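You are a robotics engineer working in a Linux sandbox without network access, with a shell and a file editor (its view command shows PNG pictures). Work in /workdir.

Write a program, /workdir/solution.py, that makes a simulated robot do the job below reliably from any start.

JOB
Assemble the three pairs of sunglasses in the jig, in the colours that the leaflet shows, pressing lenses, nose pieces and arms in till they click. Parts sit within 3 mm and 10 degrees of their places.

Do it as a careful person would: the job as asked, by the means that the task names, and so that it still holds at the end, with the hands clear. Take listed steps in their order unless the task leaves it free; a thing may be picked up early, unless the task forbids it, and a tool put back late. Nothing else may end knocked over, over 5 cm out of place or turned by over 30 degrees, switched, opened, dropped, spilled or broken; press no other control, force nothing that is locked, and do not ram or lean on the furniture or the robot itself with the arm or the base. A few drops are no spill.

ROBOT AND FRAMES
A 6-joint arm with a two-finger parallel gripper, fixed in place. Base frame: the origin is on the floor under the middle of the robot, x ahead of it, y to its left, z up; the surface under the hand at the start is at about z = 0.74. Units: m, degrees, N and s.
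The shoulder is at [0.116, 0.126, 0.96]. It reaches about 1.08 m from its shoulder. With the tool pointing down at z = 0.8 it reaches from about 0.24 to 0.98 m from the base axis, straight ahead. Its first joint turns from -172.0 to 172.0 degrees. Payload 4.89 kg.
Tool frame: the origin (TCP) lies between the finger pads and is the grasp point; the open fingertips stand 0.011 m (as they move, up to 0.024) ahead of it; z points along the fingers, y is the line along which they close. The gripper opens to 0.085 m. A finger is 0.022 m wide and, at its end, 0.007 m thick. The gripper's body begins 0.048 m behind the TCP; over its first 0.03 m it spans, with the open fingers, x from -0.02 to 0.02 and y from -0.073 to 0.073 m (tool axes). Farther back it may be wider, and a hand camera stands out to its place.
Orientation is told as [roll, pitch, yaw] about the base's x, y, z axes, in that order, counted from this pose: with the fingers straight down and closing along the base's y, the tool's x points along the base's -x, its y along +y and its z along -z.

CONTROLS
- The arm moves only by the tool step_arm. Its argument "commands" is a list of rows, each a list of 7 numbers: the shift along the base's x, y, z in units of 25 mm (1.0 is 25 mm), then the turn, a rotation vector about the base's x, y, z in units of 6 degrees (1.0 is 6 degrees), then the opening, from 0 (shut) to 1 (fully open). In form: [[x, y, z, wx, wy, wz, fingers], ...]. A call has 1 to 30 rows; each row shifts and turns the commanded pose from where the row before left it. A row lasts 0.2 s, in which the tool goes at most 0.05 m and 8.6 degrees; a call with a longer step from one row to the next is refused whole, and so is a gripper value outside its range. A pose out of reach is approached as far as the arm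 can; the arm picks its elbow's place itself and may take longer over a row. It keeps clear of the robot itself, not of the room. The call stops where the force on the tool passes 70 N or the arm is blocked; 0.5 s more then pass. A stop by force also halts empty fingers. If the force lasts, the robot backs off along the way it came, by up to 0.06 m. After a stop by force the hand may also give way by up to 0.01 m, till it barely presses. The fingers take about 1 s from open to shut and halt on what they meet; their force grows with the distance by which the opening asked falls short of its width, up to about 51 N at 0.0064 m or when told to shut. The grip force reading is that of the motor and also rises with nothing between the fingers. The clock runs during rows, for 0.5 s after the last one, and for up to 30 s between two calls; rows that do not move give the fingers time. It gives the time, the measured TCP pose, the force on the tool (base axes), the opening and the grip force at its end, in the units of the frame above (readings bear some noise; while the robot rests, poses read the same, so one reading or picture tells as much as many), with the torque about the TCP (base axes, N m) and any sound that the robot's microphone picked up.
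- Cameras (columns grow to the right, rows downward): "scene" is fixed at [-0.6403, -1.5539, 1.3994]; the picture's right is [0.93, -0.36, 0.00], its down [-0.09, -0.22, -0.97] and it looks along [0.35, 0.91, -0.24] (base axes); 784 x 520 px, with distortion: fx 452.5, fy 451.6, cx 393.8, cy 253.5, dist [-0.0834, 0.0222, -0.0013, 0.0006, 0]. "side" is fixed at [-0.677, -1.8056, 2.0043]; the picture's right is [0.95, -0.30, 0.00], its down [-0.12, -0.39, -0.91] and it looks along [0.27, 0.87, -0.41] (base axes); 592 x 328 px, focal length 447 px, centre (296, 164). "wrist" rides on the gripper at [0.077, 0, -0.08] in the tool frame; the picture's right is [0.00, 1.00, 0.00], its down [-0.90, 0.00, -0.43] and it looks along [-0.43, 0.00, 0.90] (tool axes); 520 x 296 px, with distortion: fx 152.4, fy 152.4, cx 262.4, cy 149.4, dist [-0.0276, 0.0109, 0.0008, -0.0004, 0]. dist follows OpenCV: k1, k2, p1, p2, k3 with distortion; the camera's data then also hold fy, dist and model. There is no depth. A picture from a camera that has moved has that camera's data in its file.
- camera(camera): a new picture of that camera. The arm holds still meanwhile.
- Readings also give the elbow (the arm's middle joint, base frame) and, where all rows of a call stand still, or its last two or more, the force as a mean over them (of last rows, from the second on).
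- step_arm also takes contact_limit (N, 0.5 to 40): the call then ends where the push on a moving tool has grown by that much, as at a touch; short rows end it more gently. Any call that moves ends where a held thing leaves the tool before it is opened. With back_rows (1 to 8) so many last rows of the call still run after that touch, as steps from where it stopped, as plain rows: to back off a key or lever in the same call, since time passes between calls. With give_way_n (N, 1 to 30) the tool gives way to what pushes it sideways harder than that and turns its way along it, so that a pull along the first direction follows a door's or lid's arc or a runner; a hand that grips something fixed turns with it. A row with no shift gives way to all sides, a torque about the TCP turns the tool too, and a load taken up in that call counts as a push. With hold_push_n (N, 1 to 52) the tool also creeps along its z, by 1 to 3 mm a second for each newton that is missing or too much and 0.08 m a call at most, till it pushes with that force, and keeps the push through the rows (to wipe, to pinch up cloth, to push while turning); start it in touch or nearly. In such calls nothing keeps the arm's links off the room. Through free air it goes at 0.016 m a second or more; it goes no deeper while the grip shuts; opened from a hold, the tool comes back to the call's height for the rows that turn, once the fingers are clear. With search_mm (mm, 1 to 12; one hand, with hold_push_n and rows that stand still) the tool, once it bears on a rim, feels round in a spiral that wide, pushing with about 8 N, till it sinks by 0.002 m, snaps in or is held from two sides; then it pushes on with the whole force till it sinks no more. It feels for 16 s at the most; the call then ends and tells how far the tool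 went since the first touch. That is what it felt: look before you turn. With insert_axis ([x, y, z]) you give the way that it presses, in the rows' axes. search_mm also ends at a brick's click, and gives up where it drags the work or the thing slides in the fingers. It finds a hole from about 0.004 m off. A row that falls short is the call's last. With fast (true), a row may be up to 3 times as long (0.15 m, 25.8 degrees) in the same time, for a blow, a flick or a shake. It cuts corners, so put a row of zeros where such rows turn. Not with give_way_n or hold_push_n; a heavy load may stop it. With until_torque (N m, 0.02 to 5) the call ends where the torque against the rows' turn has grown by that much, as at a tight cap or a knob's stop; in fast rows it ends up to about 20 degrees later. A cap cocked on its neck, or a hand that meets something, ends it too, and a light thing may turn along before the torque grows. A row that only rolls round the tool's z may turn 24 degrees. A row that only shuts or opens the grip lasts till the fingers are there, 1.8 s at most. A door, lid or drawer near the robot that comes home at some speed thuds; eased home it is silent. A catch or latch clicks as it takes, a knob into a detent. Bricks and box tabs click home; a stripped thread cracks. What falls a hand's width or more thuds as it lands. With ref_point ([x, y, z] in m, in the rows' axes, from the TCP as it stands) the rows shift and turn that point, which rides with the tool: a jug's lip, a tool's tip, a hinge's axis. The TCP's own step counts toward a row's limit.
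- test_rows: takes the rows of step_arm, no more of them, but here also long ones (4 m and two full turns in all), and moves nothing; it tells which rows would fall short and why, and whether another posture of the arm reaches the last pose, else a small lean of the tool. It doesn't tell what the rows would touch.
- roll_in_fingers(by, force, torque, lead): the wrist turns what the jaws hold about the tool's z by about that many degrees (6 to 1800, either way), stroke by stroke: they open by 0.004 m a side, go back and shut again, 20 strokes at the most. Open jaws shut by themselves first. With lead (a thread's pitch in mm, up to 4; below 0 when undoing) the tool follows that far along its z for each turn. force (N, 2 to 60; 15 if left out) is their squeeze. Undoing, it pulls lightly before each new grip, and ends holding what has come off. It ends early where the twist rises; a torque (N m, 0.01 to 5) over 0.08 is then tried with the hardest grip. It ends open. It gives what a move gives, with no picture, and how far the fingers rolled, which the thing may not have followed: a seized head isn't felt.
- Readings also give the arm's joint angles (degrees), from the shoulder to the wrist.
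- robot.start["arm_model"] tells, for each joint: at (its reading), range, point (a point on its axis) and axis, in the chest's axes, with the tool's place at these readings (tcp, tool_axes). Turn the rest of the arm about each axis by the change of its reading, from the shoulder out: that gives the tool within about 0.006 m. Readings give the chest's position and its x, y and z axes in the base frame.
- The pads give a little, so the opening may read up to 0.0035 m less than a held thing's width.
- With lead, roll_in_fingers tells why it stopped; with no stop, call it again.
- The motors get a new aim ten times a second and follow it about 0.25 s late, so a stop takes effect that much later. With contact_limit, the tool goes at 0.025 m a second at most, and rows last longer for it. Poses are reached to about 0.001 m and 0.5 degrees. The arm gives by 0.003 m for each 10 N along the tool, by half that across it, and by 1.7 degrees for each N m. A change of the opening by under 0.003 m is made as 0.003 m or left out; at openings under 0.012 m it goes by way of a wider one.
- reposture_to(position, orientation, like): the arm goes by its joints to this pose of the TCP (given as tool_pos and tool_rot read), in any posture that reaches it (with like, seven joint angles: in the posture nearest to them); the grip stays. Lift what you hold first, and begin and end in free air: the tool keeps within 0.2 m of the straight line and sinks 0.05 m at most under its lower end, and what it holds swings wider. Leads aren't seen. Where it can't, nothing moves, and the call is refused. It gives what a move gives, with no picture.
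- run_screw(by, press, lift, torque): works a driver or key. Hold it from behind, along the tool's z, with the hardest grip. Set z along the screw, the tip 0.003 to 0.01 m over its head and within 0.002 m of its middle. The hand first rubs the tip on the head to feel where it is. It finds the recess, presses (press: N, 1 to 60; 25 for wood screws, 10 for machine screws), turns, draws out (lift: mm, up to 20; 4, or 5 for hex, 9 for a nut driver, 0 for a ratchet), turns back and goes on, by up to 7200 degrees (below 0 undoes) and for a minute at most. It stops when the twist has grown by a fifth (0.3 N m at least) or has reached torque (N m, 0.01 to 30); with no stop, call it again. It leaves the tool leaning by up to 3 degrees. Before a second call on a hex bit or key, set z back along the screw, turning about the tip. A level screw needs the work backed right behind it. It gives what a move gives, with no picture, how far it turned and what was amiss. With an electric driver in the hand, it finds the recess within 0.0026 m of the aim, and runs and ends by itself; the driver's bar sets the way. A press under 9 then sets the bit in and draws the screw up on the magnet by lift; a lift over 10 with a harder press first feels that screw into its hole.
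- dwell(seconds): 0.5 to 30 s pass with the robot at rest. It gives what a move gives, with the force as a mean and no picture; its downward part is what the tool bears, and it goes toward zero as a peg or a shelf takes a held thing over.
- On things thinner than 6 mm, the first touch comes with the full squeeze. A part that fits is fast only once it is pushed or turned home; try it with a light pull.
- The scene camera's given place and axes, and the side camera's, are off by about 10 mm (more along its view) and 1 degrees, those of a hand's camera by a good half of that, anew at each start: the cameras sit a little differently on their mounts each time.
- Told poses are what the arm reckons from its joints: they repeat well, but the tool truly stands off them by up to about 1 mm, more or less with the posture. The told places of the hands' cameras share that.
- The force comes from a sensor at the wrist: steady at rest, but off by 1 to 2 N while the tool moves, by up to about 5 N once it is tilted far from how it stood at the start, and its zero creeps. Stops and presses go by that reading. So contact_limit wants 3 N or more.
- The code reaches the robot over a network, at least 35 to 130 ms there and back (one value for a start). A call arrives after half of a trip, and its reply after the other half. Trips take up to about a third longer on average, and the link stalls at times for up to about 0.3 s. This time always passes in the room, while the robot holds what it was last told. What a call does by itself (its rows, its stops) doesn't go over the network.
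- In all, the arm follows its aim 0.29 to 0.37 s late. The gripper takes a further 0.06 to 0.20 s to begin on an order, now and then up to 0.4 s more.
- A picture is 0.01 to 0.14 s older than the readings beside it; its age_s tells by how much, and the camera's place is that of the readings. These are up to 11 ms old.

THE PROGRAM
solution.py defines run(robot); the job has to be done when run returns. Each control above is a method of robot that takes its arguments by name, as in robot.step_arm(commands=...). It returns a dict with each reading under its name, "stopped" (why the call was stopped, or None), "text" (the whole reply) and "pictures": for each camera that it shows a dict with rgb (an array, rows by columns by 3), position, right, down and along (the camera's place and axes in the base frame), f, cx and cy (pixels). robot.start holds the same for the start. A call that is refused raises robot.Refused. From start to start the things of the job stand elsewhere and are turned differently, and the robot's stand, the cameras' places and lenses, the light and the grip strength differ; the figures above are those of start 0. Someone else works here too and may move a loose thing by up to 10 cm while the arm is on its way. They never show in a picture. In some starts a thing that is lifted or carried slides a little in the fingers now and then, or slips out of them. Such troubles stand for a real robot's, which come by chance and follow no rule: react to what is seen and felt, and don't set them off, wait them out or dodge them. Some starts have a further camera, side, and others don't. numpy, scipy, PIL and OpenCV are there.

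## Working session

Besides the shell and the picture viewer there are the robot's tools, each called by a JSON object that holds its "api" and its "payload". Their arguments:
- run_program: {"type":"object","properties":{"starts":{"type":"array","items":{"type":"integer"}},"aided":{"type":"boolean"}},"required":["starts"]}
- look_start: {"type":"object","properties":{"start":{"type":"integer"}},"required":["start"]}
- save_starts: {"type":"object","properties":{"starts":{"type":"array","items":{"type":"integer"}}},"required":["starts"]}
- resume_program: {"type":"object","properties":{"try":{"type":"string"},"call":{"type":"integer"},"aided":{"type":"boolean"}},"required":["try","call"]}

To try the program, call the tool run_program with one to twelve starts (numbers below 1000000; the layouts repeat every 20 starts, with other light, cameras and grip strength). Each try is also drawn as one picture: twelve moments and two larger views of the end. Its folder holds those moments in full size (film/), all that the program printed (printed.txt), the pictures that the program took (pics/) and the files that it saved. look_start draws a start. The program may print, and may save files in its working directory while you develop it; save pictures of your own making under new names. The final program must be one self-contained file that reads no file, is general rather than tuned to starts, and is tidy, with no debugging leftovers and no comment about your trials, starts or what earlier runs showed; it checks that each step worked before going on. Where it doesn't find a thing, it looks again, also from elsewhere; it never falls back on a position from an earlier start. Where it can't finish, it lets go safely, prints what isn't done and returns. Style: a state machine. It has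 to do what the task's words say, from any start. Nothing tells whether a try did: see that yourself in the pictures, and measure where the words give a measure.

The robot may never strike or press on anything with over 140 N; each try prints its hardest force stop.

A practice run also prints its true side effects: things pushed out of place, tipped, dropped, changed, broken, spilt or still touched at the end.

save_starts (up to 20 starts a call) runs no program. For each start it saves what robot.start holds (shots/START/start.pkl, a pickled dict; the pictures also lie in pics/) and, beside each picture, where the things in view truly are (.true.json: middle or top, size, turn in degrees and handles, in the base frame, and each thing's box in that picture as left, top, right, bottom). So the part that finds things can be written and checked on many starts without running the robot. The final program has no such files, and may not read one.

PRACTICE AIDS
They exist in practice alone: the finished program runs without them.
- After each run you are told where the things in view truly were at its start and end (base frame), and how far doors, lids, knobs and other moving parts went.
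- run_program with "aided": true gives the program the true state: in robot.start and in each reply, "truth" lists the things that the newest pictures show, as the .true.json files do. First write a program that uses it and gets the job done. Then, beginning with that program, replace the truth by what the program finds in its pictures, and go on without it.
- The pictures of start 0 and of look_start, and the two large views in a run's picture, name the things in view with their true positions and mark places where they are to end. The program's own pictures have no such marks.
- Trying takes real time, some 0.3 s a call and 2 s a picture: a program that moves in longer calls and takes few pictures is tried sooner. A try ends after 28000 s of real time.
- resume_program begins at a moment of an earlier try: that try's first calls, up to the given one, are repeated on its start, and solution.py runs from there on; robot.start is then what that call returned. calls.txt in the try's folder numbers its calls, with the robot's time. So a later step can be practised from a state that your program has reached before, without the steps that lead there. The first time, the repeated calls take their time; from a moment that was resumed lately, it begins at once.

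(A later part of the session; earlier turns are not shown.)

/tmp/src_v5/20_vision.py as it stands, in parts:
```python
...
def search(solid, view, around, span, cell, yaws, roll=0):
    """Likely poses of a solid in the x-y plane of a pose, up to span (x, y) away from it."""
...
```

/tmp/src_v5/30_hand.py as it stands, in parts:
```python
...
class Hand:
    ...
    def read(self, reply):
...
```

```bash
cd /workdir && cat src/30_hand.py; ls runs/064_start314; grep -v -E "step_arm$|camera$|test_rows$|dwell$" runs/064_start314/calls.txt | cut -c1-160 | grep -v -i "contact\|touch" | head -40
```

```text
# ---------------------------------------------------------------- the hand

FULL_OPENING = 85.0
ROW_SHIFT, ROW_TURN, ROWS_PER_CALL = 25.0, 6.0, 30


@dataclass
class Posture:
    heading: float          # the angle of the arm's first joint
    roll: float             # the angle of its last joint
    across: np.ndarray      # the direction of the elbow's axis
    reach: np.ndarray       # from the shoulder to the end of the forearm
    stretch: float


class Hand:
    """Moves the gripper and keeps what it last felt and heard."""

    def __init__(self, robot):
        self.robot, self.clicked = robot, False
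        self.mount, self.correction = None, np.eye(4)       # of the camera, once calibrated
        self.read(robot.start)
        self.aim, self.asked = self.pose, min(self.opening, FULL_OPENING)
        model = robot.start["arm_model"]
        joints, axes = 1000 * np.array(model["point"]), np.array(model["axis"])
        self.pivot = joints[0] + 1000 * np.array(robot.start["chest position"])
        self.sidestep = (joints[5] - joints[0]) @ axes[1]
        self.span = np.linalg.norm(np.cross(joints[[3, 4]] - joints[[1, 3]], axes[1]), axis=1).sum()
        self.knuckle = abs((joints[6] - joints[5]) @ axes[5])
        self.neck = (1000 * np.array(model["tcp"]) - joints[5]) @ axes[6]

    def read(self, reply):
        roll, pitch, yaw = reply["tool_rot"]
        self.pose = (shift(*1000 * np.array(reply["tool_pos"]))
                     @ turn(z=yaw) @ turn(y=pitch) @ turn(x=roll) @ turn(y=180))
        self.force = np.array(reply["force"], float)
        self.opening, self.squeeze = 1000 * reply["opening"], reply["finger_force"]
        self.stopped = reply["stopped"]
        self.listen(reply)

    def listen(self, reply):
        """A part is home once it has clicked, unless it has popped off again."""
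        for sound in re.findall("snap|click|pop", " ".join(re.findall("heard:.*", reply["text"]))):
            self.clicked = sound != "pop"

    def posture(self, pose):
        """How the arm stands when the tool is at a pose."""
        x, y, _ = wrist = apply(pose, [0, 0, -self.neck]) - self.pivot
        heading = np.arctan2(y, x) - np.arcsin(min(1, self.sidestep / np.hypot(x, y)))
        across = np.array([-np.sin(heading), np.cos(heading), 0])
        outward = unit(np.cross(pose[:3, 2], across))
        roll = np.arctan2(outward @ pose[:3, 1], -outward @ pose[:3, 0])
        reach = wrist - self.knuckle * outward - self.sidestep * across
        return Posture(np.degrees(heading), np.degrees(roll), across, reach, np.linalg.norm(reach))

    def forearm(self, pose):
        """Points along the middle of the forearm, and of the joint at its end."""
        arm = self.posture(pose)
        bend = np.sqrt(max(0, self.span ** 2 - arm.stretch ** 2))
        elbow = (arm.reach + bend * np.cross(unit(arm.reach), arm.across)) / 2
        joint = arm.reach + np.outer(np.linspace(-15, self.sidestep + 15, 5), arm.across)
        return self.pivot + np.vstack([np.linspace(elbow, arm.reach, 10), joint])

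    def wrist_roll(self, pose):
        return self.posture(pose).roll

    def strain(self, pose):
        """How awkward a pose is for the wrist."""
        return (self.wrist_roll(pose) / 120) ** 2 + tilt_of(pose) / 15

    def reaches(self, pose):
        """Whether the arm can take a pose, with a little to spare."""
        arm = self.posture(pose)
        return (abs(arm.roll) < 171 and 0.25 * self.span < arm.stretch < self.span - 8
                and pose[2, 2] < -0.4)

    def drawn_in(self, pose):
        """The pose, brought as much nearer as the arm's length calls for."""
        for _ in range(40):
            if self.posture(pose).stretch > self.span - 6:
                pose = shift(*5 * unit(self.pivot[:2] - pose[:2, 3])) @ pose
        return pose

    def path(self, start, goal, stride):
        """Poses along a straight line, turning the way round that the wrist can follow."""
        ends = []
        for pose in (start, goal):
            lean = unit(np.cross([0, 0, -1], pose[:3, 2])) * tilt_of(pose)
            arm = self.posture(pose)
            about = arm.heading - arm.roll
            yaw = about + wrapped(yaw_of(turn(*-lean) @ pose) - about)
            ends.append(np.r_[place_of(pose), lean, yaw])
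        way, swing = map(np.linalg.norm, np.split(ends[1] - ends[0], [3]))
        return [shift(*step[:3]) @ turn(*step[3:6]) @ downward(0, 0, 0, step[6])
                for step in np.linspace(*ends, int(max(way / stride, swing / 6.5)) + 2)]

    def rows_along(self, poses):
        return [np.r_[(after - before)[:3, 3] / ROW_SHIFT, turn_between(before, after) / ROW_TURN,
                      self.asked / FULL_OPENING].tolist()
                for before, after in zip(poses, poses[1:])]

    def move(self, goal, stride=40.0, **options):
        """Goes straight to a pose, and tells whether nothing stopped it."""
        rows, start = self.rows_along(self.path(self.aim, goal, stride)), self.aim
        for first in range(0, len(rows), ROWS_PER_CALL):
            self.read(self.robot.step_arm(commands=rows[first:first + ROWS_PER_CALL], **options))
            if self.stopped:
                way = unit((goal - start)[:3, 3])
                on_line = shift(*way * ((self.pose - start)[:3, 3] @ way)) @ start
                self.aim = on_line if "row's line" in self.stopped else self.pose
                return False
        self.aim = goal
        return True

    def glide(self, goal, stride=40.0):
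        """A move through free air, after which the aim is known to lie close to the reading."""
        if not self.move(goal, stride):
            raise Setback(f"a move was stopped: {self.stopped}")
        place = place_of(self.pose) + (self.aim - self.pose)[:3, 3].clip(-0.8, 0.8)
        lag = turn_between(self.pose, self.aim).clip(-0.4, 0.4)
        self.aim = placed(turn(*lag) @ self.pose, place)

    def lift(self, height):
        self.glide(shift(z=height) @ self.aim, 15.0)

    def back_off(self, height):
        """Rises off something that the hand has pressed on or run into."""
        goal = shift(z=height) @ self.aim
        if not self.move(goal, 8.0):
            self.move(goal, 8.0)

    def feel(self, way, limit=3.5):
        """Moves gently by a vector, and tells whether it touched something."""
        return not self.move(shift(*way) @ self.aim, max(1.0, np.linalg.norm(way) / 25),
                             contact_limit=limit)

    def feel_round(self):
        """Feels for the hole on whose edge the held part stands, and lets the part sink in."""
        self.read(self.robot.step_arm(commands=self.rows_along(6 * [self.aim]), hold_push_n=9,
                                      search_mm=4, insert_axis=[0, 0, -1]))
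        self.aim = self.pose

    def wipe(self, way):
        """Moves by a level vector while bearing lightly on what is under the fingertips."""
        self.move(shift(*way) @ self.aim, 2.5, hold_push_n=5)
        self.aim = self.pose

    def push(self, force, depth, twists=()):
        """Pushes down, up to a force or depth, and twists, until it clicks; then eases off."""
        start, rest, zero = self.pose, self.aim, self.force
        for _ in range(40):
            load, sunk = self.force - zero, start[2, 3] - self.pose[2, 3]
            if self.clicked or load[2] > force or sunk > depth:
                break
            relief = (0.6 * (start - self.pose)[:2, 3] + 0.15 * load[:2]).clip(-1, 1)
            if not self.move(shift(*relief, -min(2.0, force / 6)) @ self.aim):
                break
        for twisted in [self.aim @ turn(z=angle) for angle in twists]:
            if not self.clicked and not self.stopped:
                self.move(twisted)
        self.move(at_height(rest, self.pose[2, 3]))

    def holds(self, width):
        return self.squeeze > 8 and -3.0 < self.opening - width < max(2.5, width / 10)

    def grip(self, opening):
        self.asked = float(np.clip(opening, 0, FULL_OPENING))
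        self.move(self.aim)

    def view(self):
        reply = self.robot.camera(camera="wrist")
        self.listen(reply)
        return View(reply["pictures"]["wrist"], self.pose, self.opening, self.correction)
calls.txt
film
film.png
pics
printed.txt
solution.py
```

```bash
cd /workdir && grep -h -B3 -A2 "!! stopped.*force" runs/05[0-7]*/log.txt | cut -c1-210 | head -90; grep -h "!! stopped.*force" runs/*/log.txt | wc -l
```

```text
[770s c487] press blue lens of pair 1
   feel True [570.8 -53.9 780.7] y0.2 t0.3 [-0.5 -0.7  1.2] miss [0.  0.9 2.4]
   !! heard: snap [570.4 -54.1 779.3] y0.2 t0.3 [-1.9 -0.7  3.2] 21.5
   !! stopped in row 1: the force on the tool passed its limit at 70 N (the readings are from af [570.4 -54.1 779.3] y0.2 t0.3 [-1.9 -0.7  3.2] 21.5
   push (36, 5, (3, 6, 0, -3, -6, -10, 10)) None [570.3 -54.1 779.3] y0.2 t0.4 peak [-1.8 -0.4 27.5] miss [-0.4  0.6  1. ] 
[790s c500] check blue lens of pair 1
--
[1042s c672] press green lens of pair 3
   feel True [689.9 -54.8 780.1] y0.7 t0.2 [0.3 0.1 0.6] miss [-0.3 -0.7  2. ]
   !! heard: snap [689.5 -55.1 778.9] y0.7 t0.4 [-1.4  0.1  3. ] 21.6
   !! stopped in row 1: the force on the tool passed its limit at 70 N (the readings are from af [689.5 -55.1 778.9] y0.7 t0.4 [-1.4  0.1  3. ] 21.6
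   push (36, 5, (3, 6, 0, -3, -6, -10, 10)) None [690.1 -54.7 779.1] y0.7 t0.4 peak [-1.7  0.5 23.3] miss [-0.1 -0.6  1. ] 
[1061s c685] check green lens of pair 3
--
[1184s c769] press brown lens of pair 2
   feel True [605.5 -53.4 780.2] y0.2 t0.1 [-0.3  0.   0.8] miss [0.6 0.6 2.1]
   !! heard: snap [605.6 -53.6 779.2] y0.8 t0.5 [-0.8 -0.2  1.3] 18.4
   !! stopped in row 1: the force on the tool passed its limit at 70 N (the readings are from af [605.6 -53.6 779.2] y0.8 t0.5 [-0.8 -0.2  1.3] 18.4
   push (36, 5, (3, 6, 0, -3, -6, -10, 10)) None [605.8 -53.7 779.3] y0.2 t0.5 peak [-1.6 -0.4 35.4] miss [1.  0.1 1.2] 
[1206s c784] check brown lens of pair 2
--
[841s c563] press blue lens of pair 1
   feel True [ 520.6 -153.8  780.6] y0.2 t0.1 [ 0.3 -0.2  0.6] miss [0.  0.1 2.3]
   !! heard: snap [ 520.3 -154.3  779.3] y0.2 t0.2 [0.1 0.  1.9] 19.0
   !! stopped in row 1: the force on the tool passed its limit at 70 N (the readings are from af [ 520.3 -154.3  779.3] y0.2 t0.2 [0.1 0.  1.9] 19.0
   push (36, 5, (3, 6, 0, -3, -6, -10, 10)) None [ 520.4 -154.3  778.9] y0.2 t0.2 peak [-1.7  0.2 27.6] miss [-0.1 -0.4  0.6] 
[860s c576] check blue lens of pair 1
--
[854s c598] press brown lens of pair 2
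   feel True [ 755.5 -153.3  780.4] y-0.0 t0.3 [ 0.5 -0.4  2.3] miss [0.  0.4 2.4]
   !! heard: snap [ 754.9 -153.3  779.1] y-0.0 t0.3 [-1.3  0.   7.2] 21.6
   !! stopped in row 1: the force on the tool passed its limit at 70 N (the readings are from af [ 754.9 -153.3  779.1] y-0.0 t0.3 [-1.3  0.   7.2] 21.6
   push (36, 5, (3, 6, 0, -3, -6, -10, 10)) None [ 755.4 -153.5  779.1] y-0.0 t0.3 peak [-0.5 -0.8 31.4] miss [0.1 0.1 1.1] 
[874s c613] check brown lens of pair 2
--
[947s c633] press brown lens of pair 2
   feel True [ 655.2 -203.7  780.9] y-0.2 t0.2 [-0.6 -1.3  0.2] miss [ 0.1 -0.4  2. ]
   !! heard: snap [ 655.4 -204.   780.1] y-1.4 t0.3 [-0.9 -0.9  1.7] 21.7
   !! stopped in row 1: the force on the tool passed its limit at 70 N (the readings are from af [ 655.4 -204.   780.1] y-1.4 t0.3 [-0.9 -0.9  1.7] 21.7
   push (36, 5, (3, 6, 0, -3, -6, -10, 10)) None [ 656.1 -203.6  780.1] y-0.2 t0.1 peak [-1.4  0.5 37. ] miss [ 0.8 -0.3  1.2] 
[969s c649] check brown lens of pair 2
--
[698s c437] press green lens of pair 3
   feel True [689.7 -54.2 780.3] y0.4 t0.3 [0.3 0.4 1.1] miss [ 0.  -0.3  2. ]
   !! heard: snap [689.4 -54.  779.3] y0.4 t0.6 [-1.6  0.5  5.1] 21.7
   !! stopped in row 1: the force on the tool passed its limit at 70 N (the readings are from af [689.4 -54.  779.3] y0.4 t0.6 [-1.6  0.5  5.1] 21.7
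   push (36, 5, (3, 6, 0, -3, -6, -10, 10)) None [689.8 -54.  779.2] y0.4 t0.1 peak [-2.3  1.1 28.8] miss [ 0.1 -0.1  0.9] 
[719s c451] check green lens of pair 3
--
[800s c502] press brown lens of pair 2
   feel True [605.9 -53.5 780.6] y-0.0 t0.2 [-0.2  0.2  0.2] miss [0.7 0.6 2.3]
   !! heard: snap [605.8 -53.2 778.5] y-2.2 t0.8 [-1.5  1.4 38.5] 22.700000000000003
   !! stopped in row 1: the force on the tool passed its limit at 70 N (the readings are from af [605.9 -53.6 779.2] y-2.1 t0.4 [-1.3  0.   3.8] 21.7
   push (36, 5, (3, 6, 0, -3, -6, -10, 10)) None [605.9 -53.6 779.2] y-2.1 t0.4 peak [-2.   1.1 40.1] miss [0.7 0.5 0.9] 
[822s c518] check brown lens of pair 2
--
[679s c414] press blue lens of pair 1
   feel True [570.9 -87.3 781.4] y0.6 t0.2 [-0.3  0.3  1.2] miss [0.8 0.2 2.2]
   !! heard: snap [570.1 -87.4 780. ] y-1.0 t0.4 [0.7 0.7 0.8] 22.0
   !! stopped in row 1: the force on the tool passed its limit at 70 N (the readings are from af [570.1 -87.4 780. ] y-1.0 t0.4 [0.7 0.7 0.8] 22.0
   push (36, 5, (3, 6, 0, -3, -6, -10, 10)) None [570.3 -87.4 779.9] y0.5 t0.1 peak [-3.8  2.6 37.8] miss [0.2 0.2 0.7] 
[701s c429] check blue lens of pair 1
--
[741s c450] press blue lens of pair 1
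   feel True [620.  -53.9 779.7] y0.4 t0.1 [ 0.5 -0.6  0.8] miss [0.7 0.1 2.2]
   !! heard: snap [619.9 -54.2 778.6] y0.4 t0.2 [-0.7 -0.4  1.9] 21.6
   !! stopped in row 1: the force on the tool passed its limit at 70 N (the readings are from af [619.9 -54.2 778.6] y0.4 t0.2 [-0.7 -0.4  1.9] 21.6
   push (36, 5, (3, 6, 0, -3, -6, -10, 10)) None [619.1 -53.8 778.6] y0.4 t0.3 peak [ 1.2  0.8 15.7] miss [-0.1  0.2  1.1] 
[759s c461] check blue lens of pair 1
--
[898s c553] press green lens of pair 3
   feel True [790.  -53.5 779.5] y0.3 t0.2 [-0.2 -0.7  0.7] miss [ 0.8 -0.3  2.1]
   !! heard: snap [789.8 -53.5 778.3] y0.3 t0.4 [-1.  -0.8  2.7] 22.1
   !! stopped in row 1: the force on the tool passed its limit at 70 N (the readings are from af [789.8 -53.5 778.3] y0.3 t0.4 [-1.  -0.8  2.7] 22.1
   push (36, 5, (3, 6, 0, -3, -6, -10, 10)) None [789.  -53.1 778.3] y0.3 t0.4 peak [-1.  -0.4 21.4] miss [-0.   0.1  0.9] 
[918s c566] check green lens of pair 3
--
[636s c397] press blue lens of pair 1
   feel True [619.  -87.3 779.8] y-0.2 t0.1 [-0.1  0.9  1.1] miss [-0.2 -0.3  2.1]
   !! heard: snap [618.5 -87.3 778.7] y-0.3 t0.2 [0.3 0.5 2. ] 21.9
   !! stopped in row 1: the force on the tool passed its limit at 70 N (the readings are from af [618.5 -87.3 778.7] y-0.3 t0.2 [0.3 0.5 2. ] 21.9
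   push (36, 5, (3, 6, 0, -3, -6, -10, 10)) None [618.9 -87.6 778.7] y-0.3 t0.1 peak [-2.6  1.7 21.8] miss [-0.3 -0.6  1. ] 
[655s c409] check blue lens of pair 1
--
[813s c522] press brown lens of pair 2
   feel True [ 703.9 -155.   780. ] y-0.0 t0.1 [-0.1  0.6  0.4] miss [-0.2 -0.8  2.3]
   !! heard: snap [ 704.7 -155.6  778.4] y-0.0 t0.1 [-1.5  0.2  4. ] 21.9
   !! stopped in row 1: the force on the tool passed its limit at 70 N (the readings are from af [ 704.7 -155.6  778.4] y-0.0 t0.1 [-1.5  0.2  4. ] 21.9
   push (36, 5, (3, 6, 0, -3, -6, -10, 10)) None [ 704.5 -154.5  778.9] y-0.0 t0.2 peak [-2.7  1.6 27. ] miss [ 0.5 -0.4  1.2] 
[834s c536] check brown lens of pair 2
51
```

```bash
cd /workdir && grep -H "!! stopped.*force" runs/*/log.txt | grep -v "at 70 N" | cut -c1-250; echo; grep -h -B8 -A3 "passed its limit at 1[0-9][0-9]" runs/*/log.txt runs/*/printed.txt | cut -c1-400 | head -50; head -5 runs/064_start314/calls.txt; ls runs/064_start314/pics | wc -l; ls runs/064_start314/film
```

```text
runs/014_start9/log.txt:   !! stopped in row 3: the force on the tool passed its limit at 87 N (the readings are from af [ 887.7 -495.3  845.6] y-35.7 t37.6 [-3.5 -1.9  2.5] 85.6
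runs/014_start9/log.txt:   !! stopped in row 5: the force on the tool passed its limit at 129 N (the readings are from a [ 895.8 -502.1  860.7] y-24.2 t36.9 [ 1.6  1.5 27.9] 85.6
runs/014_start9/log.txt:   !! stopped in row 5: the force on the tool passed its limit at 125 N (the readings are from a [ 895.1 -502.3  848.5] y-26.4 t36.2 [-6.4 -2.2  6.4] 86.0
runs/014_start9/log.txt:   !! stopped in row 3: the force on the tool passed its limit at 85 N (the readings are from af [ 887.3 -496.5  844.2] y-35.7 t37.3 [-5.1 -1.7  1.2] 85.6
runs/014_start9/log.txt:   !! stopped in row 5: the force on the tool passed its limit at 120 N (the readings are from a [ 903.7 -509.5  849.5] y-22.0 t35.8 [-4.  -1.9  1.3] 84.8
runs/014_start9/log.txt:   !! stopped in row 5: the force on the tool passed its limit at 117 N (the readings are from a [ 904.  -511.9  850.9] y-21.0 t35.8 [-3.7 -4.4  1.9] 84.8
runs/015_start2/log.txt:   !! stopped in row 1: the force on the tool passed its limit at 166 N (the readings are from a [619.9 -36.2 780.3] y-91.5 t0.6 [-1.9  0.9  9.9] 0.0
runs/021_start1/log.txt:   !! stopped in row 1: the force on the tool passed its limit at 90 N (the readings are from af [671.6 -36.4 781.6] y-90.1 t1.4 [1.1 0.2 1.8] 0.0
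runs/030_start11/log.txt:   !! stopped in row 1: the force on the tool passed its limit at 78 N (the readings are from af [ 526.2 -169.4  779.3] y179.9 t0.3 [-0.3  0.5  4.4] 12.0
runs/036_start21/log.txt:   !! stopped in row 1: the force on the tool passed its limit at 119 N (the readings are from a [675.4 -71.  788.2] y0.9 t0.3 [-1.8  0.   4. ] 0.0

   look #383 arm [ 773.9 -350.9  739.6] 130
   look #384 arm [ 593.9 -350.5  739.6] 130
   look #385 arm [1085.5  408.5  739.6] 130
   look #386 arm [ 953.9 -351.2  739.6] 130
   look #387 arm [ 773.6 -540.9  739.6] 130 
      white q0.81 [ 728.1 -500.2  744.6] y-162.3 t89.3 | true-est [1.2 0.3 1.5] y0.0 t2
   look #388 arm [ 593.6 -540.5  739.6] 130
   look #389 arm [ 953.6 -541.2  739.6] 130
   !! stopped in row 5: the force on the tool passed its limit at 129 N (the readings are from a [ 895.8 -502.1  860.7] y-24.2 t36.9 [ 1.6  1.5 27.9] 85.6
   SETBACK a move was stopped: stopped in row 5: the force on the tool passed its limit at 129 N (the readings are from after the stop); the commanded pose is now the measured one
[2480s] recover red arm of pair 2
   grip 85.0 -> 86.0 4.0N [ 893.9 -502.7  856.6] y-23.4 t35.6 [-1.5 -4.1 17.4]
[2483s] find red arm of pair 2
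--
   look #404 arm [ 773.9 -350.9  739.6] 130
   look #405 arm [ 593.9 -350.5  739.6] 130
   look #406 arm [1085.5  408.5  739.6] 130
   look #407 arm [ 953.9 -351.2  739.6] 130
   look #408 arm [ 773.6 -540.9  739.6] 130 
      white q0.81 [ 728.  -500.3  744.6] y-161.9 t89.3 | true-est [1.2 0.3 1.5] y0.0 t2
   look #409 arm [ 593.6 -540.5  739.6] 130
   look #410 arm [ 953.6 -541.2  739.6] 130
   !! stopped in row 5: the force on the tool passed its limit at 125 N (the readings are from a [ 895.1 -502.3  848.5] y-26.4 t36.2 [-6.4 -2.2  6.4] 86.0
   SETBACK a move was stopped: stopped in row 5: the force on the tool passed its limit at 125 N (the readings are from after the stop); the commanded pose is now the measured one
[2591s] recover red arm of pair 2
   grip 85.0 -> 86.0 3.2N [ 894.7 -500.5  848.5] y-25.4 t35.9 [-9.5 -0.9  4.2]
[2594s] find red arm of pair 2
--
   look #446 arm [ 773.9 -350.9  739.6] 130
   look #447 arm [ 593.9 -350.5  739.6] 130
   look #448 arm [1085.5  408.5  739.6] 130
   look #449 arm [ 953.9 -351.2  739.6] 130
   look #450 arm [ 773.6 -540.9  739.6] 130 
      white q0.80 [ 728.  -500.4  744.6] y-160.5 t89.3 | true-est [1.3 0.2 1.4] y0.0 t2
   look #451 arm [ 593.6 -540.5  739.6] 130
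   look #452 arm [ 953.6 -541.2  739.6] 130
   !! stopped in row 5: the force on the tool passed its limit at 120 N (the readings are from a [ 903.7 -509.5  849.5] y-22.0 t35.8 [-4.  -1.9  1.3] 84.8
   SETBACK a move was stopped: stopped in row 5: the force on the tool passed its limit at 120 N (the readings are from after the stop); the commanded pose is now the measured one
[2810s] recover red arm of pair 2
[2813s] find red arm of pair 2
   look #453 arm [754.8  79.2 739.6] 130
--
   look #467 arm [ 773.9 -350.9  739.6] 130
   look #468 arm [ 593.9 -350.5  739.6] 130
   look #469 arm [1085.5  408.5  739.6] 130
   look #470 arm [ 953.9 -351.2  739.6] 130
   look #471 arm [ 773.6 -540.9  739.6] 130 
      white q0.80 [ 728.3 -500.5  744.6] y-161.0 t89.3 | true-est [1.  0.4 1.5] y0.0 t2
   look #472 arm [ 593.6 -540.5  739.6] 130
   look #473 arm [ 953.6 -541.2  739.6] 130
1 1.2 s step_arm
2 3.4 s step_arm
3 3.5 s camera
4 6.3 s step_arm
5 11.8 s step_arm
358
00_0s.png
01_55s.png
02_95s.png
03_153s.png
04_228s.png
05_361s.png
06_504s.png
07_731s.png
08_854s.png
09_1059s.png
10_1238s.png
11_1499s.png
```

```bash
cd /workdir && python - <<'E'
L=[l.split() for l in open('runs/064_start314/calls.txt') if l[0].isdigit()]
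prev=0; line=''; k=0
for l in L:
    t=float(l[1]); d=t-prev; prev=t
    if l[3]=='camera':
        k+=1
        if line.count(' ')>5: print(f'c{l[0]} t{t:.0f} cam{k}:',line)
        line=''
    else: line+=f' {d:.1f}'
E
```

```text
c210 t370 cam71:  1.0 3.4 1.0 1.0 1.0 1.0 1.0 1.1 1.2 1.6
c242 t418 cam78:  1.0 3.2 1.0 1.0 1.0 1.0 0.9 1.0 1.9 1.2 1.6
c275 t473 cam85:  1.0 3.2 1.0 1.0 1.0 1.0 1.0 1.2 1.1 1.6
c294 t503 cam90:  1.7 3.8 1.2 1.1 2.7 1.0
c315 t534 cam92:  1.6 3.6 1.0 4.6 1.0 1.0 1.0 1.0 1.0 1.0 0.9 1.4 1.9 2.0
c331 t558 cam96:  1.7 3.8 1.4 1.2 2.4 1.0
c340 t570 cam97:  1.0 2.5 1.0 1.0 1.8 1.2 1.2 1.6
c359 t599 cam98:  1.4 3.6 1.0 4.5 1.0 1.0 0.9 1.0 1.0 1.7 1.7 1.7 1.6 1.0 1.0 1.4 1.8 2.4
c375 t622 cam102:  1.7 3.7 1.2 1.2 1.9 1.0
c384 t634 cam103:  1.1 2.6 1.0 0.9 1.9 1.2 1.2 1.6
c399 t657 cam104:  1.6 3.7 1.0 4.7 1.0 0.9 1.0 1.0 1.0 1.0 1.0 1.4 1.8 1.8
c415 t682 cam108:  1.6 3.8 1.4 1.2 2.8 1.0
c424 t694 cam109:  1.0 2.6 1.0 1.0 1.9 1.9 1.2 1.7
c439 t718 cam110:  1.6 3.7 0.9 4.7 0.9 1.0 1.0 1.0 1.0 1.5 1.0 1.3 1.9 2.4
c461 t756 cam114:  1.7 4.6 1.6 1.2 1.0 1.2 4.8 1.2 1.2 1.8 3.4
c477 t782 cam118:  1.7 3.8 1.2 1.1 2.2 1.0
c489 t797 cam119:  1.0 2.4 0.9 1.0 1.9 1.0 1.1 1.8 1.4 1.2 1.7
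c504 t822 cam120:  1.6 3.7 1.0 4.7 1.0 1.0 1.0 1.0 1.0 0.9 1.0 1.4 1.9 3.2
c526 t862 cam124:  1.7 3.6 1.5 1.2 1.7 1.0 4.8 1.6 1.2 1.8 3.4
c542 t888 cam128:  1.7 3.7 1.6 1.2 1.9 1.0
c554 t903 cam129:  1.1 2.5 0.9 1.0 1.8 1.0 1.0 1.9 1.2 1.2 1.6
c572 t930 cam130:  1.7 3.7 0.9 4.8 1.0 1.0 1.0 1.0 1.0 1.0 1.0 0.9 1.0 1.0 1.4 1.9 2.5
c615 t996 cam136:  1.0 2.3 1.0 1.0 1.0 1.0 1.0 1.0 1.0 1.8 1.0 1.0 1.0 1.0 1.0 1.0 0.9 1.0 1.0 1.0 1.0 1.2 1.2 2.5 1.0
c652 t1059 cam142:  1.0 2.9 1.0 0.9 1.0 1.0 1.0 1.0 1.0 1.0 0.9 1.0 1.0 1.0 1.2 1.2 2.2 6.4
c673 t1091 cam145:  2.3 2.8 1.0 4.6 0.9 1.0 1.0 1.0 1.0 1.0 1.0 1.4 3.2 1.0
c713 t1153 cam151:  1.0 2.5 1.0 1.0 1.0 1.0 1.0 1.0 0.9 1.0 1.0 1.0 1.0 1.0 1.0 1.0 1.2 1.2 1.6 4.4
c727 t1186 cam153:  7.3 1.0 1.0 1.6 6.0 1.6 1.6 3.7 1.0 3.7 1.2
c747 t1211 cam155:  1.0 3.7 0.9 1.0 1.0 1.0 1.0 1.0 1.0 1.0 1.0 0.9 1.2 1.7 3.6 0.9
c761 t1243 cam157:  7.4 1.0 1.0 1.7 6.0 1.4 1.5 3.8 1.0 3.6 1.2
c781 t1268 cam159:  1.0 3.8 1.0 1.0 1.0 0.9 1.0 1.0 1.0 1.0 1.0 1.0 1.1 1.6 3.5 1.0
c795 t1301 cam161:  7.5 1.0 1.0 1.7 5.8 1.4 1.6 3.9 1.0 3.7 1.2
c814 t1325 cam163:  1.0 3.6 1.0 1.0 1.0 1.0 1.0 1.0 1.0 0.9 1.0 1.6 1.6 3.5 1.0
c828 t1357 cam165:  7.5 1.0 0.9 1.7 6.0 1.6 1.6 3.7 1.0 3.6 1.2
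c848 t1382 cam167:  1.0 3.8 1.2 1.0 1.0 0.9 1.0 1.0 1.0 1.0 1.0 1.0 1.4 1.6 3.1 1.0
c862 t1414 cam169:  7.5 1.0 1.0 1.6 6.0 1.6 1.6 3.7 1.0 3.6 1.2
c881 t1438 cam171:  1.1 3.6 1.0 1.0 1.0 1.0 1.0 0.9 1.0 1.0 1.0 1.6 1.6 3.2 1.0
c895 t1470 cam173:  7.3 1.0 1.0 1.6 6.0 1.6 1.6 3.7 1.0 3.5 1.2
c914 t1492 cam175:  1.0 3.6 1.0 1.0 1.0 1.0 1.0 1.0 1.0 1.0 0.9 1.2 1.6 1.8 1.2
```

```bash
cd /workdir && for r in 015_start2 021_start1 030_start11 036_start21; do echo == $r; grep -h -B5 -A2 -E "!! stopped.*limit at (166|90|78|119)" runs/$r/log.txt | cut -c1-190; done; sed -n '596,615p;636,673p;693,713p' runs/064_start314/calls.txt | awk '{printf "%s:%s ",$1,$2}'; echo; grep -h "force on the tool" runs/*/printed.txt | sort | uniq -c | sort -rn | head -5
```

```text
== 015_start2
   SETBACK the fingers missed it
[597s] recover blue lens of pair 1
[599s] press blue lens of pair 1
   grip 0.0 -> 0.0 34.1N [622.7 -38.1 807. ] y-91.5 t0.2 [ 0.3  0.3 -0.1]
   feel True [620.1 -36.3 781.4] y-91.5 t0.2 [ 0.2 -0.5  0.4] miss [ 0.4 -0.1  4.2]
   !! stopped in row 1: the force on the tool passed its limit at 166 N (the readings are from a [619.9 -36.2 780.3] y-91.5 t0.6 [-1.9  0.9  9.9] 0.0
   push (54.0, 5) False [620.5 -36.5 780.8] y-91.6 t0.4 peak [-3.2  2.5 20.4] miss [ 0.9 -0.3  3.6] 
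   SETBACK it didn't click
== 021_start1
   fit review frame #230 q0.72 [670.9 -69.7 750.9] y-90.2 t0.0 d[ 0.3 -0.   0. ] r[ 0.   0.  -0.1] | true-est [ 0.1 -0.3 -0.4] y-90.0 t0
   lies #230 [-1.1  0.5] 1.5 | true-est [0.1 2.2 0.3] y-86.0 t3
[1357s c1757] press blue lens of pair 1
   grip 0.0 -> 0.0 31.6N [670.7 -36.2 802.9] y-90.2 t0.1 [0.6 0.3 0. ]
   feel True [671.1 -36.  781.5] y-90.2 t0.1 [0.6 0.5 0.9] miss [ 0.1 -0.3  3.1]
   !! stopped in row 1: the force on the tool passed its limit at 90 N (the readings are from af [671.6 -36.4 781.6] y-90.1 t1.4 [1.1 0.2 1.8] 0.0
   push (54.0, 5) False [671.5 -35.7 781.2] y-90.1 t0.1 peak [-0.9 -1.1 53.7] miss [ 0.6 -0.   2.8] 
[1378s c1776] review blue lens of pair 1
== 030_start11
   push (5, 12) None [ 526.4 -168.3  787.3] y180.0 t0.4 peak [-1.   0.3  5.4] miss [0.2 0.2 4.6] 
   feel True [ 527.3 -168.7  787.6] y180.0 t0.4 [0.2 0.  0.2] miss [ 1.1 -0.2  4.9]
   push (5, 12) None [ 527.7 -168.3  787.9] y180.0 t0.4 peak [-0.8  0.2  5.8] miss [1.5 0.2 5.2] 
   feel True [ 526.1 -168.8  783.9] y180.0 t0.4 [0.6 0.  1.2] miss [-0.1 -0.3  1.2]
   push (5, 12) None [ 526.2 -168.9  783.9] y180.0 t0.4 peak [-0.7  1.   8.4] miss [-0.  -0.4  1.2] 
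   !! stopped in row 1: the force on the tool passed its limit at 78 N (the readings are from af [ 526.2 -169.4  779.3] y179.9 t0.3 [-0.3  0.5  4.4] 12.0
   push (54.0, 6) None [ 526.4 -169.2  779.3] y179.9 t0.2 peak [ 0.   2.  38.3] miss [ 0.2 -0.8 -3.4] 
[938s c678] review nose piece of pair 1
== 036_start21
   push (5, 12) None [675.9 -70.5 790. ] y1.0 t0.2 peak [-1.   0.1  6.9] miss [-1.  -0.1  6.7] 
   feel True [677.6 -68.7 790.6] y1.0 t0.2 [-0.5 -0.4  0.7] miss [0.7 1.7 7.3]
   push (5, 12) None [677.6 -68.7 790.6] y1.0 t0.2 peak [-1.4 -0.1  5.8] miss [0.7 1.7 7.3] 
   feel True [676.1 -71.6 787.3] y1.0 t0.2 [ 0.7 -0.5  1. ] miss [-0.8 -1.2  4. ]
   push (5, 12) None [676.1 -71.6 787. ] y0.7 t0.5 peak [-0.3  0.3  7.7] miss [-0.9 -1.3  3.6] 
   !! stopped in row 1: the force on the tool passed its limit at 119 N (the readings are from a [675.4 -71.  788.2] y0.9 t0.3 [-1.8  0.   4. ] 0.0
   push (21.0, np.float64(4.244580245816769)) None [676.7 -71.3 788.2] y0.9 t0.4 peak [-1.   1.1 21.2] miss [-0.2 -1.   4.8] 
[1180s c862] review nose piece of pair 1
596:975.4 597:976.4 598:977.4 599:979.2 600:980.2 601:981.2 602:982.2 603:983.2 604:984.2 605:985.2 606:986.1 607:987.1 608:988.1 609:989.1 610:990.1 611:991.3 612:992.5 613:995.0 614:996.0 615:996.1 636:1037.3 637:1038.2 638:1039.2 639:1040.2 640:1041.2 641:1042.2 642:1043.2 643:1044.2 644:1045.1 645:1046.1 646:1047.1 647:1048.1 648:1049.3 649:1050.5 650:1052.7 651:1059.1 652:1059.2 653:1060.3 654:1063.9 655:1064.0 656:1066.2 657:1067.2 658:1067.3 659:1069.6 660:1072.4 661:1073.4 662:1078.0 663:1078.9 664:1079.9 665:1080.9 666:1081.9 667:1082.9 668:1083.9 669:1084.9 670:1086.3 671:1089.5 672:1090.5 673:1090.6 693:1128.4 694:1130.9 695:1131.9 696:1132.9 697:1133.9 698:1134.9 699:1135.9 700:1136.9 701:1137.8 702:1138.8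 703:1139.8 704:1140.8 705:1141.8 706:1142.8 707:1143.8 708:1144.8 709:1146.0 710:1147.2 711:1148.8 712:1153.2 713:1153.3 
      1 touch 96.8 [0.5198, 0.0299, 0.7744] [0.1, 0.1, 0.0] F [0.4, -1.0, 0.2] M [0.16, 0.05, 0.02] o 0.012 0.1 stopped in row 13: the force on the tool changed by as much as was asked; the commanded pose now lies on the row's line, as far along as the tool got ["joints allow a turn about the tool's z of: [180.0, -160.0]", "stopped in row 13: the force on the tool changed by as much as was asked; the commanded pose now lies on the row's line, as far along as the tool got"]
      1 touch 91.6 [0.6207, -0.0698, 0.7743] [0.0, 0.0, 0.1] F [-0.5, 0.3, 0.4] M [-0.02, -0.09, 0.02] o 0.0119 0.0 stopped in row 13: the force on the tool changed by as much as was asked; the commanded pose now lies on the row's line, as far along as the tool got ["joints allow a turn about the tool's z of: [190.0, -150.0]", "stopped in row 13: the force on the tool changed by as much as was asked; the commanded pose now lies on the row's line, as far along as the tool got"]
      1 touch 90.6 [0.5702, 0.0303, 0.7739] [-0.1, 0.0, -0.2] F [0.0, 0.5, 0.9] M [-0.07, 0.0, 0.02] o 0.0121 0.0 stopped in row 14: the force on the tool changed by as much as was asked; the commanded pose now lies on the row's line, as far along as the tool got ["joints allow a turn about the tool's z of: [180.0, -160.0]", "stopped in row 14: the force on the tool changed by as much as was asked; the commanded pose now lies on the row's line, as far along as the tool got"]
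      1 touch 86.8 [0.5198, 0.0301, 0.774] [0.1, 0.3, 0.0] F [-0.6, -1.0, 0.8] M [0.17, -0.03, 0.01] o 0.0 30.7 stopped in row 14: the force on the tool changed by as much as was asked; the commanded pose now lies on the row's line, as far along as the tool got ["joints allow a turn about the tool's z of: [180.0, -160.0]", "stopped in row 14: the force on the tool changed by as much as was asked; the commanded pose now lies on the row's line, as far along as the tool got"]
      1 touch 81.9 [0.6197, -0.0708, 0.774] [-0.3, 0.1, -0.2] F [0.2, 0.0, 0.6] M [-0.01, 0.02, 0.02] o 0.0 40.5 stopped in row 14: the force on the tool changed by as much as was asked; the commanded pose now lies on the row's line, as far along as the tool got ["joints allow a turn about the tool's z of: [190.0, -150.0]", "stopped in row 14: the force on the tool changed by as much as was asked; the commanded pose now lies on the row's line, as far along as the tool got"]
```

```bash
cd /workdir && python - <<'E'
import glob,re
for f in sorted(glob.glob('runs/0[3-5]*/log.txt')):
    T=open(f).read().split('\n'); run=f.split('/')[1]
    if not any('force on the tool passed' in l for l in T): continue
    C={int(l.split()[0]):float(l.split()[1]) for l in open(f'runs/{run}/calls.txt') if l[0].isdigit()}
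    for i,l in enumerate(T):
        if '!! stopped' in l and 'force on the tool passed' in l:
            a=next((x for x in T[i::-1] if x.startswith('[')),None); b=next((x for x in T[i:] if x.startswith('[')),None)
            try: ca,cb=(int(re.search(r'c(\d+)\]',x).group(1)) for x in (a,b))
            except Exception: continue
            print(run,re.search(r'at (\d+) N',l).group(1),a.split('] ')[1][:18],' '.join(f'{C[c]-C[c-1]:.1f}' for c in range(max(ca+1,cb-9),cb+1) if c in C and c-1 in C))
E
```

```text
030_start11 70 set_in nose piece  0.9 0.9 0.9 1.0 0.9 0.9 1.0 0.9 1.1 1.1
030_start11 78 set_in nose piece  0.9 0.9 0.9 0.9 0.9 0.9 1.2 0.9 1.5 1.1
030_start12 70 set_in nose piece  0.9 0.9 0.9 0.9 1.0 0.9 0.9 1.0 1.8 1.1
030_start12 70 pick white arm of  8.2 1.0 0.0 1.6 5.9 1.2
030_start13 70 press blue lens of 3.5 4.4 0.9 0.9 0.9 1.0 0.9 0.7 0.9 1.3
033_start14 70 pick brown lens of 2.1 2.1 0.1 1.5 4.3 1.4
036_start21 119 set_in nose piece  0.9 0.8 0.9 0.8 0.9 0.8 0.8 0.9 1.7 1.0
036_start22 70 press brown lens o 4.7 0.9 1.0 0.9 0.9 1.0 1.0 0.9 0.8 1.4
036_start23 70 press brown lens o 1.0 4.7 0.9 0.9 1.0 0.9 0.9 1.2 0.9 1.4
036_start38 70 press brown lens o 0.9 4.7 0.9 0.9 1.0 0.9 1.0 1.0 0.9 1.3
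036_start39 70 press brown lens o 0.9 0.9 1.0 0.9 0.9 0.9 0.9 1.1 1.0 1.3
037_start26 70 press brown lens o 1.0 1.1 1.0 1.0 1.0 1.0 1.0 1.2 1.0 1.4
037_start28 70 press green lens o 1.0 1.0 0.9 1.0 1.0 1.0 1.0 1.2 1.0 1.4
039_start110 70 press blue lens of 0.9 0.9 0.9 0.9 0.9 0.9 0.9 1.0 0.9 1.3
039_start110 70 press brown lens o 0.9 0.9 0.9 0.9 0.9 0.9 0.9 1.0 0.9 1.3
049_start110 70 press blue lens of 4.4 0.9 0.9 0.9 0.9 0.9 0.9 1.0 0.6 2.0
049_start120 70 press brown lens o 0.9 0.9 0.9 0.9 0.9 0.9 0.9 1.1 0.8 1.3
049_start122 70 press blue lens of 0.9 1.0 0.9 1.0 1.0 0.9 1.0 1.1 0.9 1.4
049_start123 70 press green lens o 0.9 0.9 0.9 1.0 0.9 0.9 0.9 1.1 1.0 1.3
049_start123 70 press brown lens o 0.9 0.9 0.9 0.9 0.9 0.9 0.9 1.0 0.9 1.3
050_start67 70 press blue lens of 4.6 0.9 1.0 0.9 1.0 1.0 0.9 1.2 0.9 1.4
050_start68 70 press green lens o 4.7 0.9 0.9 0.8 0.9 1.0 0.8 1.0 0.8 1.3
050_start68 70 press brown lens o 0.9 0.9 0.9 0.9 0.9 0.9 0.9 1.3 1.5 1.3
051_start66 70 press blue lens of 4.4 0.8 0.9 0.8 0.8 0.8 0.9 1.3 0.8 1.3
051_start69 70 press brown lens o 0.8 0.9 0.8 0.8 0.8 0.9 0.8 1.0 0.9 1.2
051_start70 70 press brown lens o 0.9 0.9 0.9 0.9 0.9 0.9 0.9 1.0 0.9 1.3
053_start128 70 press green lens o 0.9 1.0 0.9 0.9 1.0 0.9 0.9 1.2 0.9 1.3
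053_start128 70 press brown lens o 0.9 0.9 0.9 0.9 1.0 0.9 0.9 0.9 0.9 1.3
053_start133 70 press blue lens of 0.9 0.9 1.0 0.9 0.9 0.9 0.9 1.1 1.0 1.3
053_start134 70 press blue lens of 3.6 1.0 4.6 1.0 1.0 0.9 1.0 1.1 1.0 1.3
053_start134 70 press green lens o 4.7 1.0 0.9 1.0 1.0 0.9 1.0 1.2 0.9 1.4
053_start136 70 press blue lens of 0.9 4.7 1.0 0.9 1.0 0.9 1.0 1.0 1.0 1.3
053_start136 70 press brown lens o 0.9 1.0 0.9 1.0 0.9 0.9 1.0 1.7 0.9 1.4
056_start139 70 press brown lens o 0.9 0.9 0.9 0.9 0.8 1.0 0.9 1.0 1.0 1.3
```

```bash
cd /workdir && python - <<'E'
import glob,re,collections
n=0; H=collections.Counter()
for f in sorted(glob.glob('runs/0[3-6]*/log.txt')):
    T=open(f).read().split('\n'); run=f.split('/')[1]
    if run<'036': continue
    C={int(l.split()[0]):float(l.split()[1]) for l in open(f'runs/{run}/calls.txt') if l[0].isdigit()}
    idx=[i for i,l in enumerate(T) if l.startswith('[')]
    for i,j in zip(idx,idx[1:]):
        if '] press' not in T[i]: continue
        ca,cb=(int(re.search(r'c(\d+)\]',x).group(1)) for x in (T[i],T[j]))
        d=[C[c]-C[c-1] for c in range(ca+1,cb+1) if c in C and c-1 in C]
        if len(d)<6: continue
        n+=1; kind='lens' if 'lens' in T[i] else 'nose'
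        k=max(i for i,x in enumerate(d) if x>3)
        op=[float(l.split()[-1]) for l in T[i:j] if 'heard: snap' in l and 'camera' not in l]
        if op: H[kind,round(op[0])]+=1
        if sum(x>1.45 for x in d[k+1:-1])>=1 or (op and kind=='lens' and abs(op[0]-22)>5):
            print(run,T[i][:40],' '.join(f'{x:.1f}' for x in d[k:]))
            for l in T[i+2:j]:
                if 'heard' in l or 'push' in l: print('     ',re.sub(r'\(3, 6.*?\)\)|None|miss.*','',l)[:110])
print(n,sorted(H.items()))
E
```

```text
037_start26 [488s c318] press blue lens of pair 1 4.6 1.0 1.1 1.0 1.1 1.1 1.0 1.0 1.9 1.6 1.4
         !! heard: snap [ 520.2 -154.6  778.2] y0.5 t0.4 [-0.7  1.  31.9] 23.599999999999998
         push (36, 5,   [ 520.2 -154.5  778.8] y0.5 t0.1 peak [-2.8  0.1 31.9] 
040_start46 [496s c333] press blue lens of pair 1 4.6 0.9 1.0 0.9 0.9 0.9 0.9 1.0 1.5 1.5 1.1 1.3
         !! heard: snap [520.9 -85.4 778.8] y0.2 t0.6 [ 0.   0.3 37.1] 21.2
         push (36, 5,   [521.1 -85.5 779.3] y-0.2 t0.1 peak [ 0.   0.3 37.1] 
040_start46 [617s c417] press brown lens of pair 2 4.7 0.9 1.0 0.9 0.9 0.9 1.0 0.9 1.5 1.6 1.3
         !! heard: snap [ 605.9 -155.   779. ] y-0.4 t0.3 [-2.6  0.2 32.5] 21.2
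         push (36, 5,   [ 606.1 -154.9  779.5] y-0.3 t0.2 peak [-2.6  0.2 32.5] 
049_start123 [659s c431] press green lens of pair 3 4.6 0.9 0.9 0.9 1.0 0.9 0.9 0.9 1.1 1.0 1.3
         !! heard: snap [ 689.  -103.5  779.2] y-0.1 t0.3 [-0.7  1.   4.8] 12.7
         push (36, 5,   [ 689.4 -103.6  779. ] y-0.1 t0.4 peak [-2.2  0.1 28.6] 
050_start67 [565s c353] press blue lens of pair 1 4.6 1.0 0.9 1.0 0.9 1.0 0.9 1.0 1.6 0.9 1.1 0.9
         !! heard: snap [570.9  13.9 777.4] y0.1 t0.4 [-1.5 -1.7 26.5] 30.5
         push (36, 5,   [570.9  13.6 779.2] y0.1 t0.2 peak [-2.8  0.2 32.8] 
050_start68 [1184s c769] press brown lens of pair 2 4.4 0.9 0.9 0.9 0.9 0.9 0.9 0.9 0.9 1.3 1.5 1.3
         !! heard: snap [605.6 -53.6 779.2] y0.8 t0.5 [-0.8 -0.2  1.3] 18.4
         push (36, 5,   [605.8 -53.7 779.3] y0.2 t0.5 peak [-1.6 -0.4 35.4] 
051_start69 [1044s c725] press blue lens of pair 1 4.4 0.9 0.8 0.8 0.9 0.8 0.8 1.7 1.2
         !! heard: snap [ 669.5 -154.7  778.7] y-0.1 t0.6 [-1.7  0.4 23.2] 22.4
         push (36, 5,   [ 669.6 -155.2  779. ] y-0.1 t0.3 peak [-1.7  0.4 23.2] 
051_start73 [1099s c699] press brown lens of pair 2 4.6 0.9 1.0 1.0 1.0 1.0 1.0 1.1 1.0 0.9 2.1 1.0 1.2 0.9
         !! heard: snap [ 655.7 -154.7  778. ] y-2.6 t0.4 [-2.8  1.6 37.2] 22.4
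         push (36, 5,   [ 655.6 -155.1  779.1] y0.1 t0.1 peak [-2.5  0.7 37.9] 
053_start125 [829s c553] press brown lens of pair 2 4.8 0.9 0.8 0.9 0.9 0.9 0.9 0.8 0.9 1.5 1.6 1.3
         !! heard: snap [ 704.2 -152.5  777. ] y-0.0 t0.6 [ 1.3 -0.2 25.3] 30.4
         push (36, 5,   [ 704.4 -153.5  779.1] y-0.0 t0.1 peak [-0.3  0.8 30.2] 
053_start127 [468s c284] press blue lens of pair 1 4.4 0.9 0.9 0.9 0.9 0.9 0.9 0.9 1.5 0.9 0.9 0.9 0.8 0.9 0.9 1.5 1.7 2.0
         push (36, 5,   [570.7  12.4 780. ] y0.2 t0.1 peak [-3.1  5.7 38.9] 
053_start127 [516s c315] press blue lens of pair 1 4.7 0.9 0.9 0.9 0.9 1.6 0.9 0.9 0.9 0.9 2.0 0.9 0.9 0.9
         !! heard: snap [570.8  12.5 777.9] y0.1 t0.8 [-2.4 -0.1 42.7] 21.2
         push (42, 5,   [571.3  12.3 778.8] y0.1 t0.1 peak [-2.4 -0.1 42.7] 
053_start136 [813s c522] press brown lens of pair 2 4.7 0.9 1.0 0.9 1.0 0.9 0.9 1.0 1.7 0.9 1.4
         !! heard: snap [ 704.7 -155.6  778.4] y-0.0 t0.1 [-1.5  0.2  4. ] 21.9
         push (36, 5,   [ 704.5 -154.5  778.9] y-0.0 t0.2 peak [-2.7  1.6 27. ] 
056_start140 [678s c456] press brown lens of pair 2 4.8 0.9 0.9 0.9 0.9 0.8 0.9 0.9 0.9 1.5 1.1 1.7 1.0 1.2 1.0
         !! heard: snap [ 705.7 -153.1  777.6] y-3.4 t0.7 [-1.8  1.3 36.4] 24.8
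         push (36, 5,   [ 705.6 -153.   779.1] y-0.6 t0.1 peak [-3.4 -0.6 40.3] 
062_start777007 [976s c617] press green lens of pair 3 4.3 0.9 0.9 0.9 0.9 0.9 0.9 0.9 1.5 0.9 1.2 0.9
         !! heard: snap [740.3  13.  775.7] y-0.0 t0.6 [ 0.9  1.2 25.8] 35.7
         push (42, 5,   [740.5  12.9 779.1] y-0.0 t0.2 peak [-2.   0.4 27.2] 
444 [(('lens', 13), 1), (('lens', 18), 1), (('lens', 19), 1), (('lens', 20), 1), (('lens', 21), 4), (('lens', 22), 275), (('lens', 23), 80), (('lens', 24), 1), (('lens', 25), 1), (('lens', 30), 2), (('lens', 36), 1), (('nose', 0), 72)]
```

```bash
cd /workdir && cmp solution.py /tmp/solution_clean_v3.py && sed -n '338,360p;423,440p' runs/064_start314/calls.txt | awk '{printf "%s:%s:%s ",$1,$2,substr($4,1,1)}'; echo; grep -n "LENS_\|RIM_\|NOSE_" src/10_shapes.py | head -20; cat dev/xlib.py | head -40; ls runs | grep -E "^0(2[2-9]|3[0-5])" | tr '\n' ' '
```

```text
338:567.7:s 339:569.3:s 340:569.5:c 341:570.9:s 342:574.5:s 343:575.5:s 344:580.0:s 345:581.0:s 346:582.0:s 347:582.9:s 348:583.9:s 349:584.9:s 350:586.6:s 351:588.3:s 352:590.0:s 353:591.6:s 354:592.6:s 355:593.6:s 356:595.0:s 357:596.8:s 358:599.2:s 359:599.3:c 360:600.4:s 423:693.8:s 424:693.9:c 425:695.5:s 426:699.2:s 427:700.1:s 428:704.8:s 429:705.7:s 430:706.7:s 431:707.7:s 432:708.7:s 433:709.7:s 434:711.2:s 435:712.2:s 436:713.5:s 437:715.4:s 438:717.8:s 439:717.9:c 440:719.0:s 
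117:        ribs = np.array([[*low + share * (high - low), share * NOSE_HIGH]
132:        return [(oval(5.9, 5.9), NOSE_HIGH),
133:                *((rectangle(side * gap, side * 6.3, end, -4), NOSE_HIGH) for side in SIDES),
141:        return (ring | pads) & (z > 0) & (z < NOSE_HIGH)
179:LENS_POWER = 3.0            # lenses and rims are superellipses
180:LENS_LONG, LENS_SHORT = 50.0, 38.0
181:LENS_EDGE, LENS_UNDER, LENS_OVER = 1.3, 1.3, 1.4    # edge thickness; faces from its middle
182:RIM_X, RIM_TOP, LEDGE_TOP, LENS_SEAT = 34.0, 4.5, 1.8, 3.6
185:NOSE_WIDTH, NOSE_LONG, NOSE_HIGH = 12.4, 25.2, 9.0
190:FRAME = Solid([(rectangle(-9, 9, 5, 15), RIM_TOP), (oval(2, 2, 0, PEG_Y), PEG_TOP)]
192:                  (oval(29.5, 23.5, side * RIM_X, power=LENS_POWER), RIM_TOP),
193:                  (oval(25.5, 19.5, side * RIM_X, power=LENS_POWER), LEDGE_TOP),
194:                  (oval(22.6, 16.6, side * RIM_X, power=LENS_POWER), 0),
196:LENS_OUTLINE = oval(LENS_LONG / 2, LENS_SHORT / 2, power=LENS_POWER)
197:LENS = Solid([(LENS_OUTLINE, LENS_EDGE)], 1.5, floor=-LENS_EDGE / 2)
198:LENS_FACE = Solid([(LENS_OUTLINE, 0.2)], 1.5, floor=LENS_EDGE / 2 - 0.2)    # what shows its tint
import numpy as np, pickle, os, time
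from scipy.spatial.transform import Rotation as Rot
R0=np.diag([-1.,1,-1])
def rpy(r=0,p=0,y=0): return Rot.from_euler('xyz',[r,p,y],degrees=True).as_matrix()@R0
class X:
    def __init__(s,robot):
        s.r=robot; s.last=robot.start; s.g=min(1,robot.start['opening']/0.085); s.shots=[]; s.cp=s.p; s.cR=s.R; s.f=open('log.txt','w')
    @property
    def p(s): return np.array(s.last['tool_pos'],float)
    @property
    def R(s): return rpy(*s.last['tool_rot'])
    def step(s,rows,show=False,**k):
        cp0=s.cp
        s.last=s.r.step_arm(commands=[[float(v) for v in r] for r in rows],**k)
        for r in rows:
            s.cp=s.cp+np.array(r[:3])*0.025; s.cR=Rot.from_rotvec(np.array(r[3:6])*6.,degrees=True).as_matrix()@s.cR
        if s.last['stopped'] or 'hold_push_n' in k or 'give_way_n' in k:
            d=s.cp-cp0
            if s.last['stopped'] and "row's line" in s.last['stopped']: s.cp=cp0+d*((s.p-cp0)@d)/(d@d)
            else: s.cp=s.p; s.cR=s.R
        if show or 'heard' in s.last['text']: s.show('*')
        return s.last
    def show(s,tag=''):
        l=s.last
        ex=[t for t in l['text'].split('\n') if t.split(':')[0] not in ('t','tool_pos','tool_rot','force','moment','opening','finger_force','joint angles','elbow','chest position','chest axes','mean force',"joints allow a turn about the tool's z of")]
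        print(tag,l['t'],l['tool_pos'],l['tool_rot'],'F',l['force'],'M',l['moment'],'o',l['opening'],l['finger_force'],ex,file=s.f,flush=True)
    def go(s,p,R=None,g=None,v=0.04,w=8,tail=0,**k):
        if g is not None: s.g=g/0.085
        R=s.cR if R is None else R
        d=np.array(p)-s.cp; rv=Rot.from_matrix(R@s.cR.T).as_rotvec(degrees=True)
        n=max(1,int(np.ceil(max(np.linalg.norm(d)/v,np.linalg.norm(rv)/w))))
        row=[*(d/n/0.025),*(rv/n/6),s.g]
        rows=[row]*n+[[0]*6+[s.g]]*tail
        while rows:
            s.step(rows[:30],**k); rows=rows[30:]
            if s.last['stopped']: break
        return s.last
    def grip(s,g,n=1):
        s.g=g/0.085; return s.step([[0]*6+[s.g]]*n)
    def shot(s,tag=''):
022_start2 023_start9 024_start9 025_start9 026_start9 027_start0 028_start0 029_start1 029_start3 029_start4 029_start5 029_start6 029_start7 030_start10 030_start11 030_start12 030_start13 030_start8 030_start9 031_start11 032_start11 033_start14 033_start15 033_start16 033_start17 034_start15 035_start15 
```

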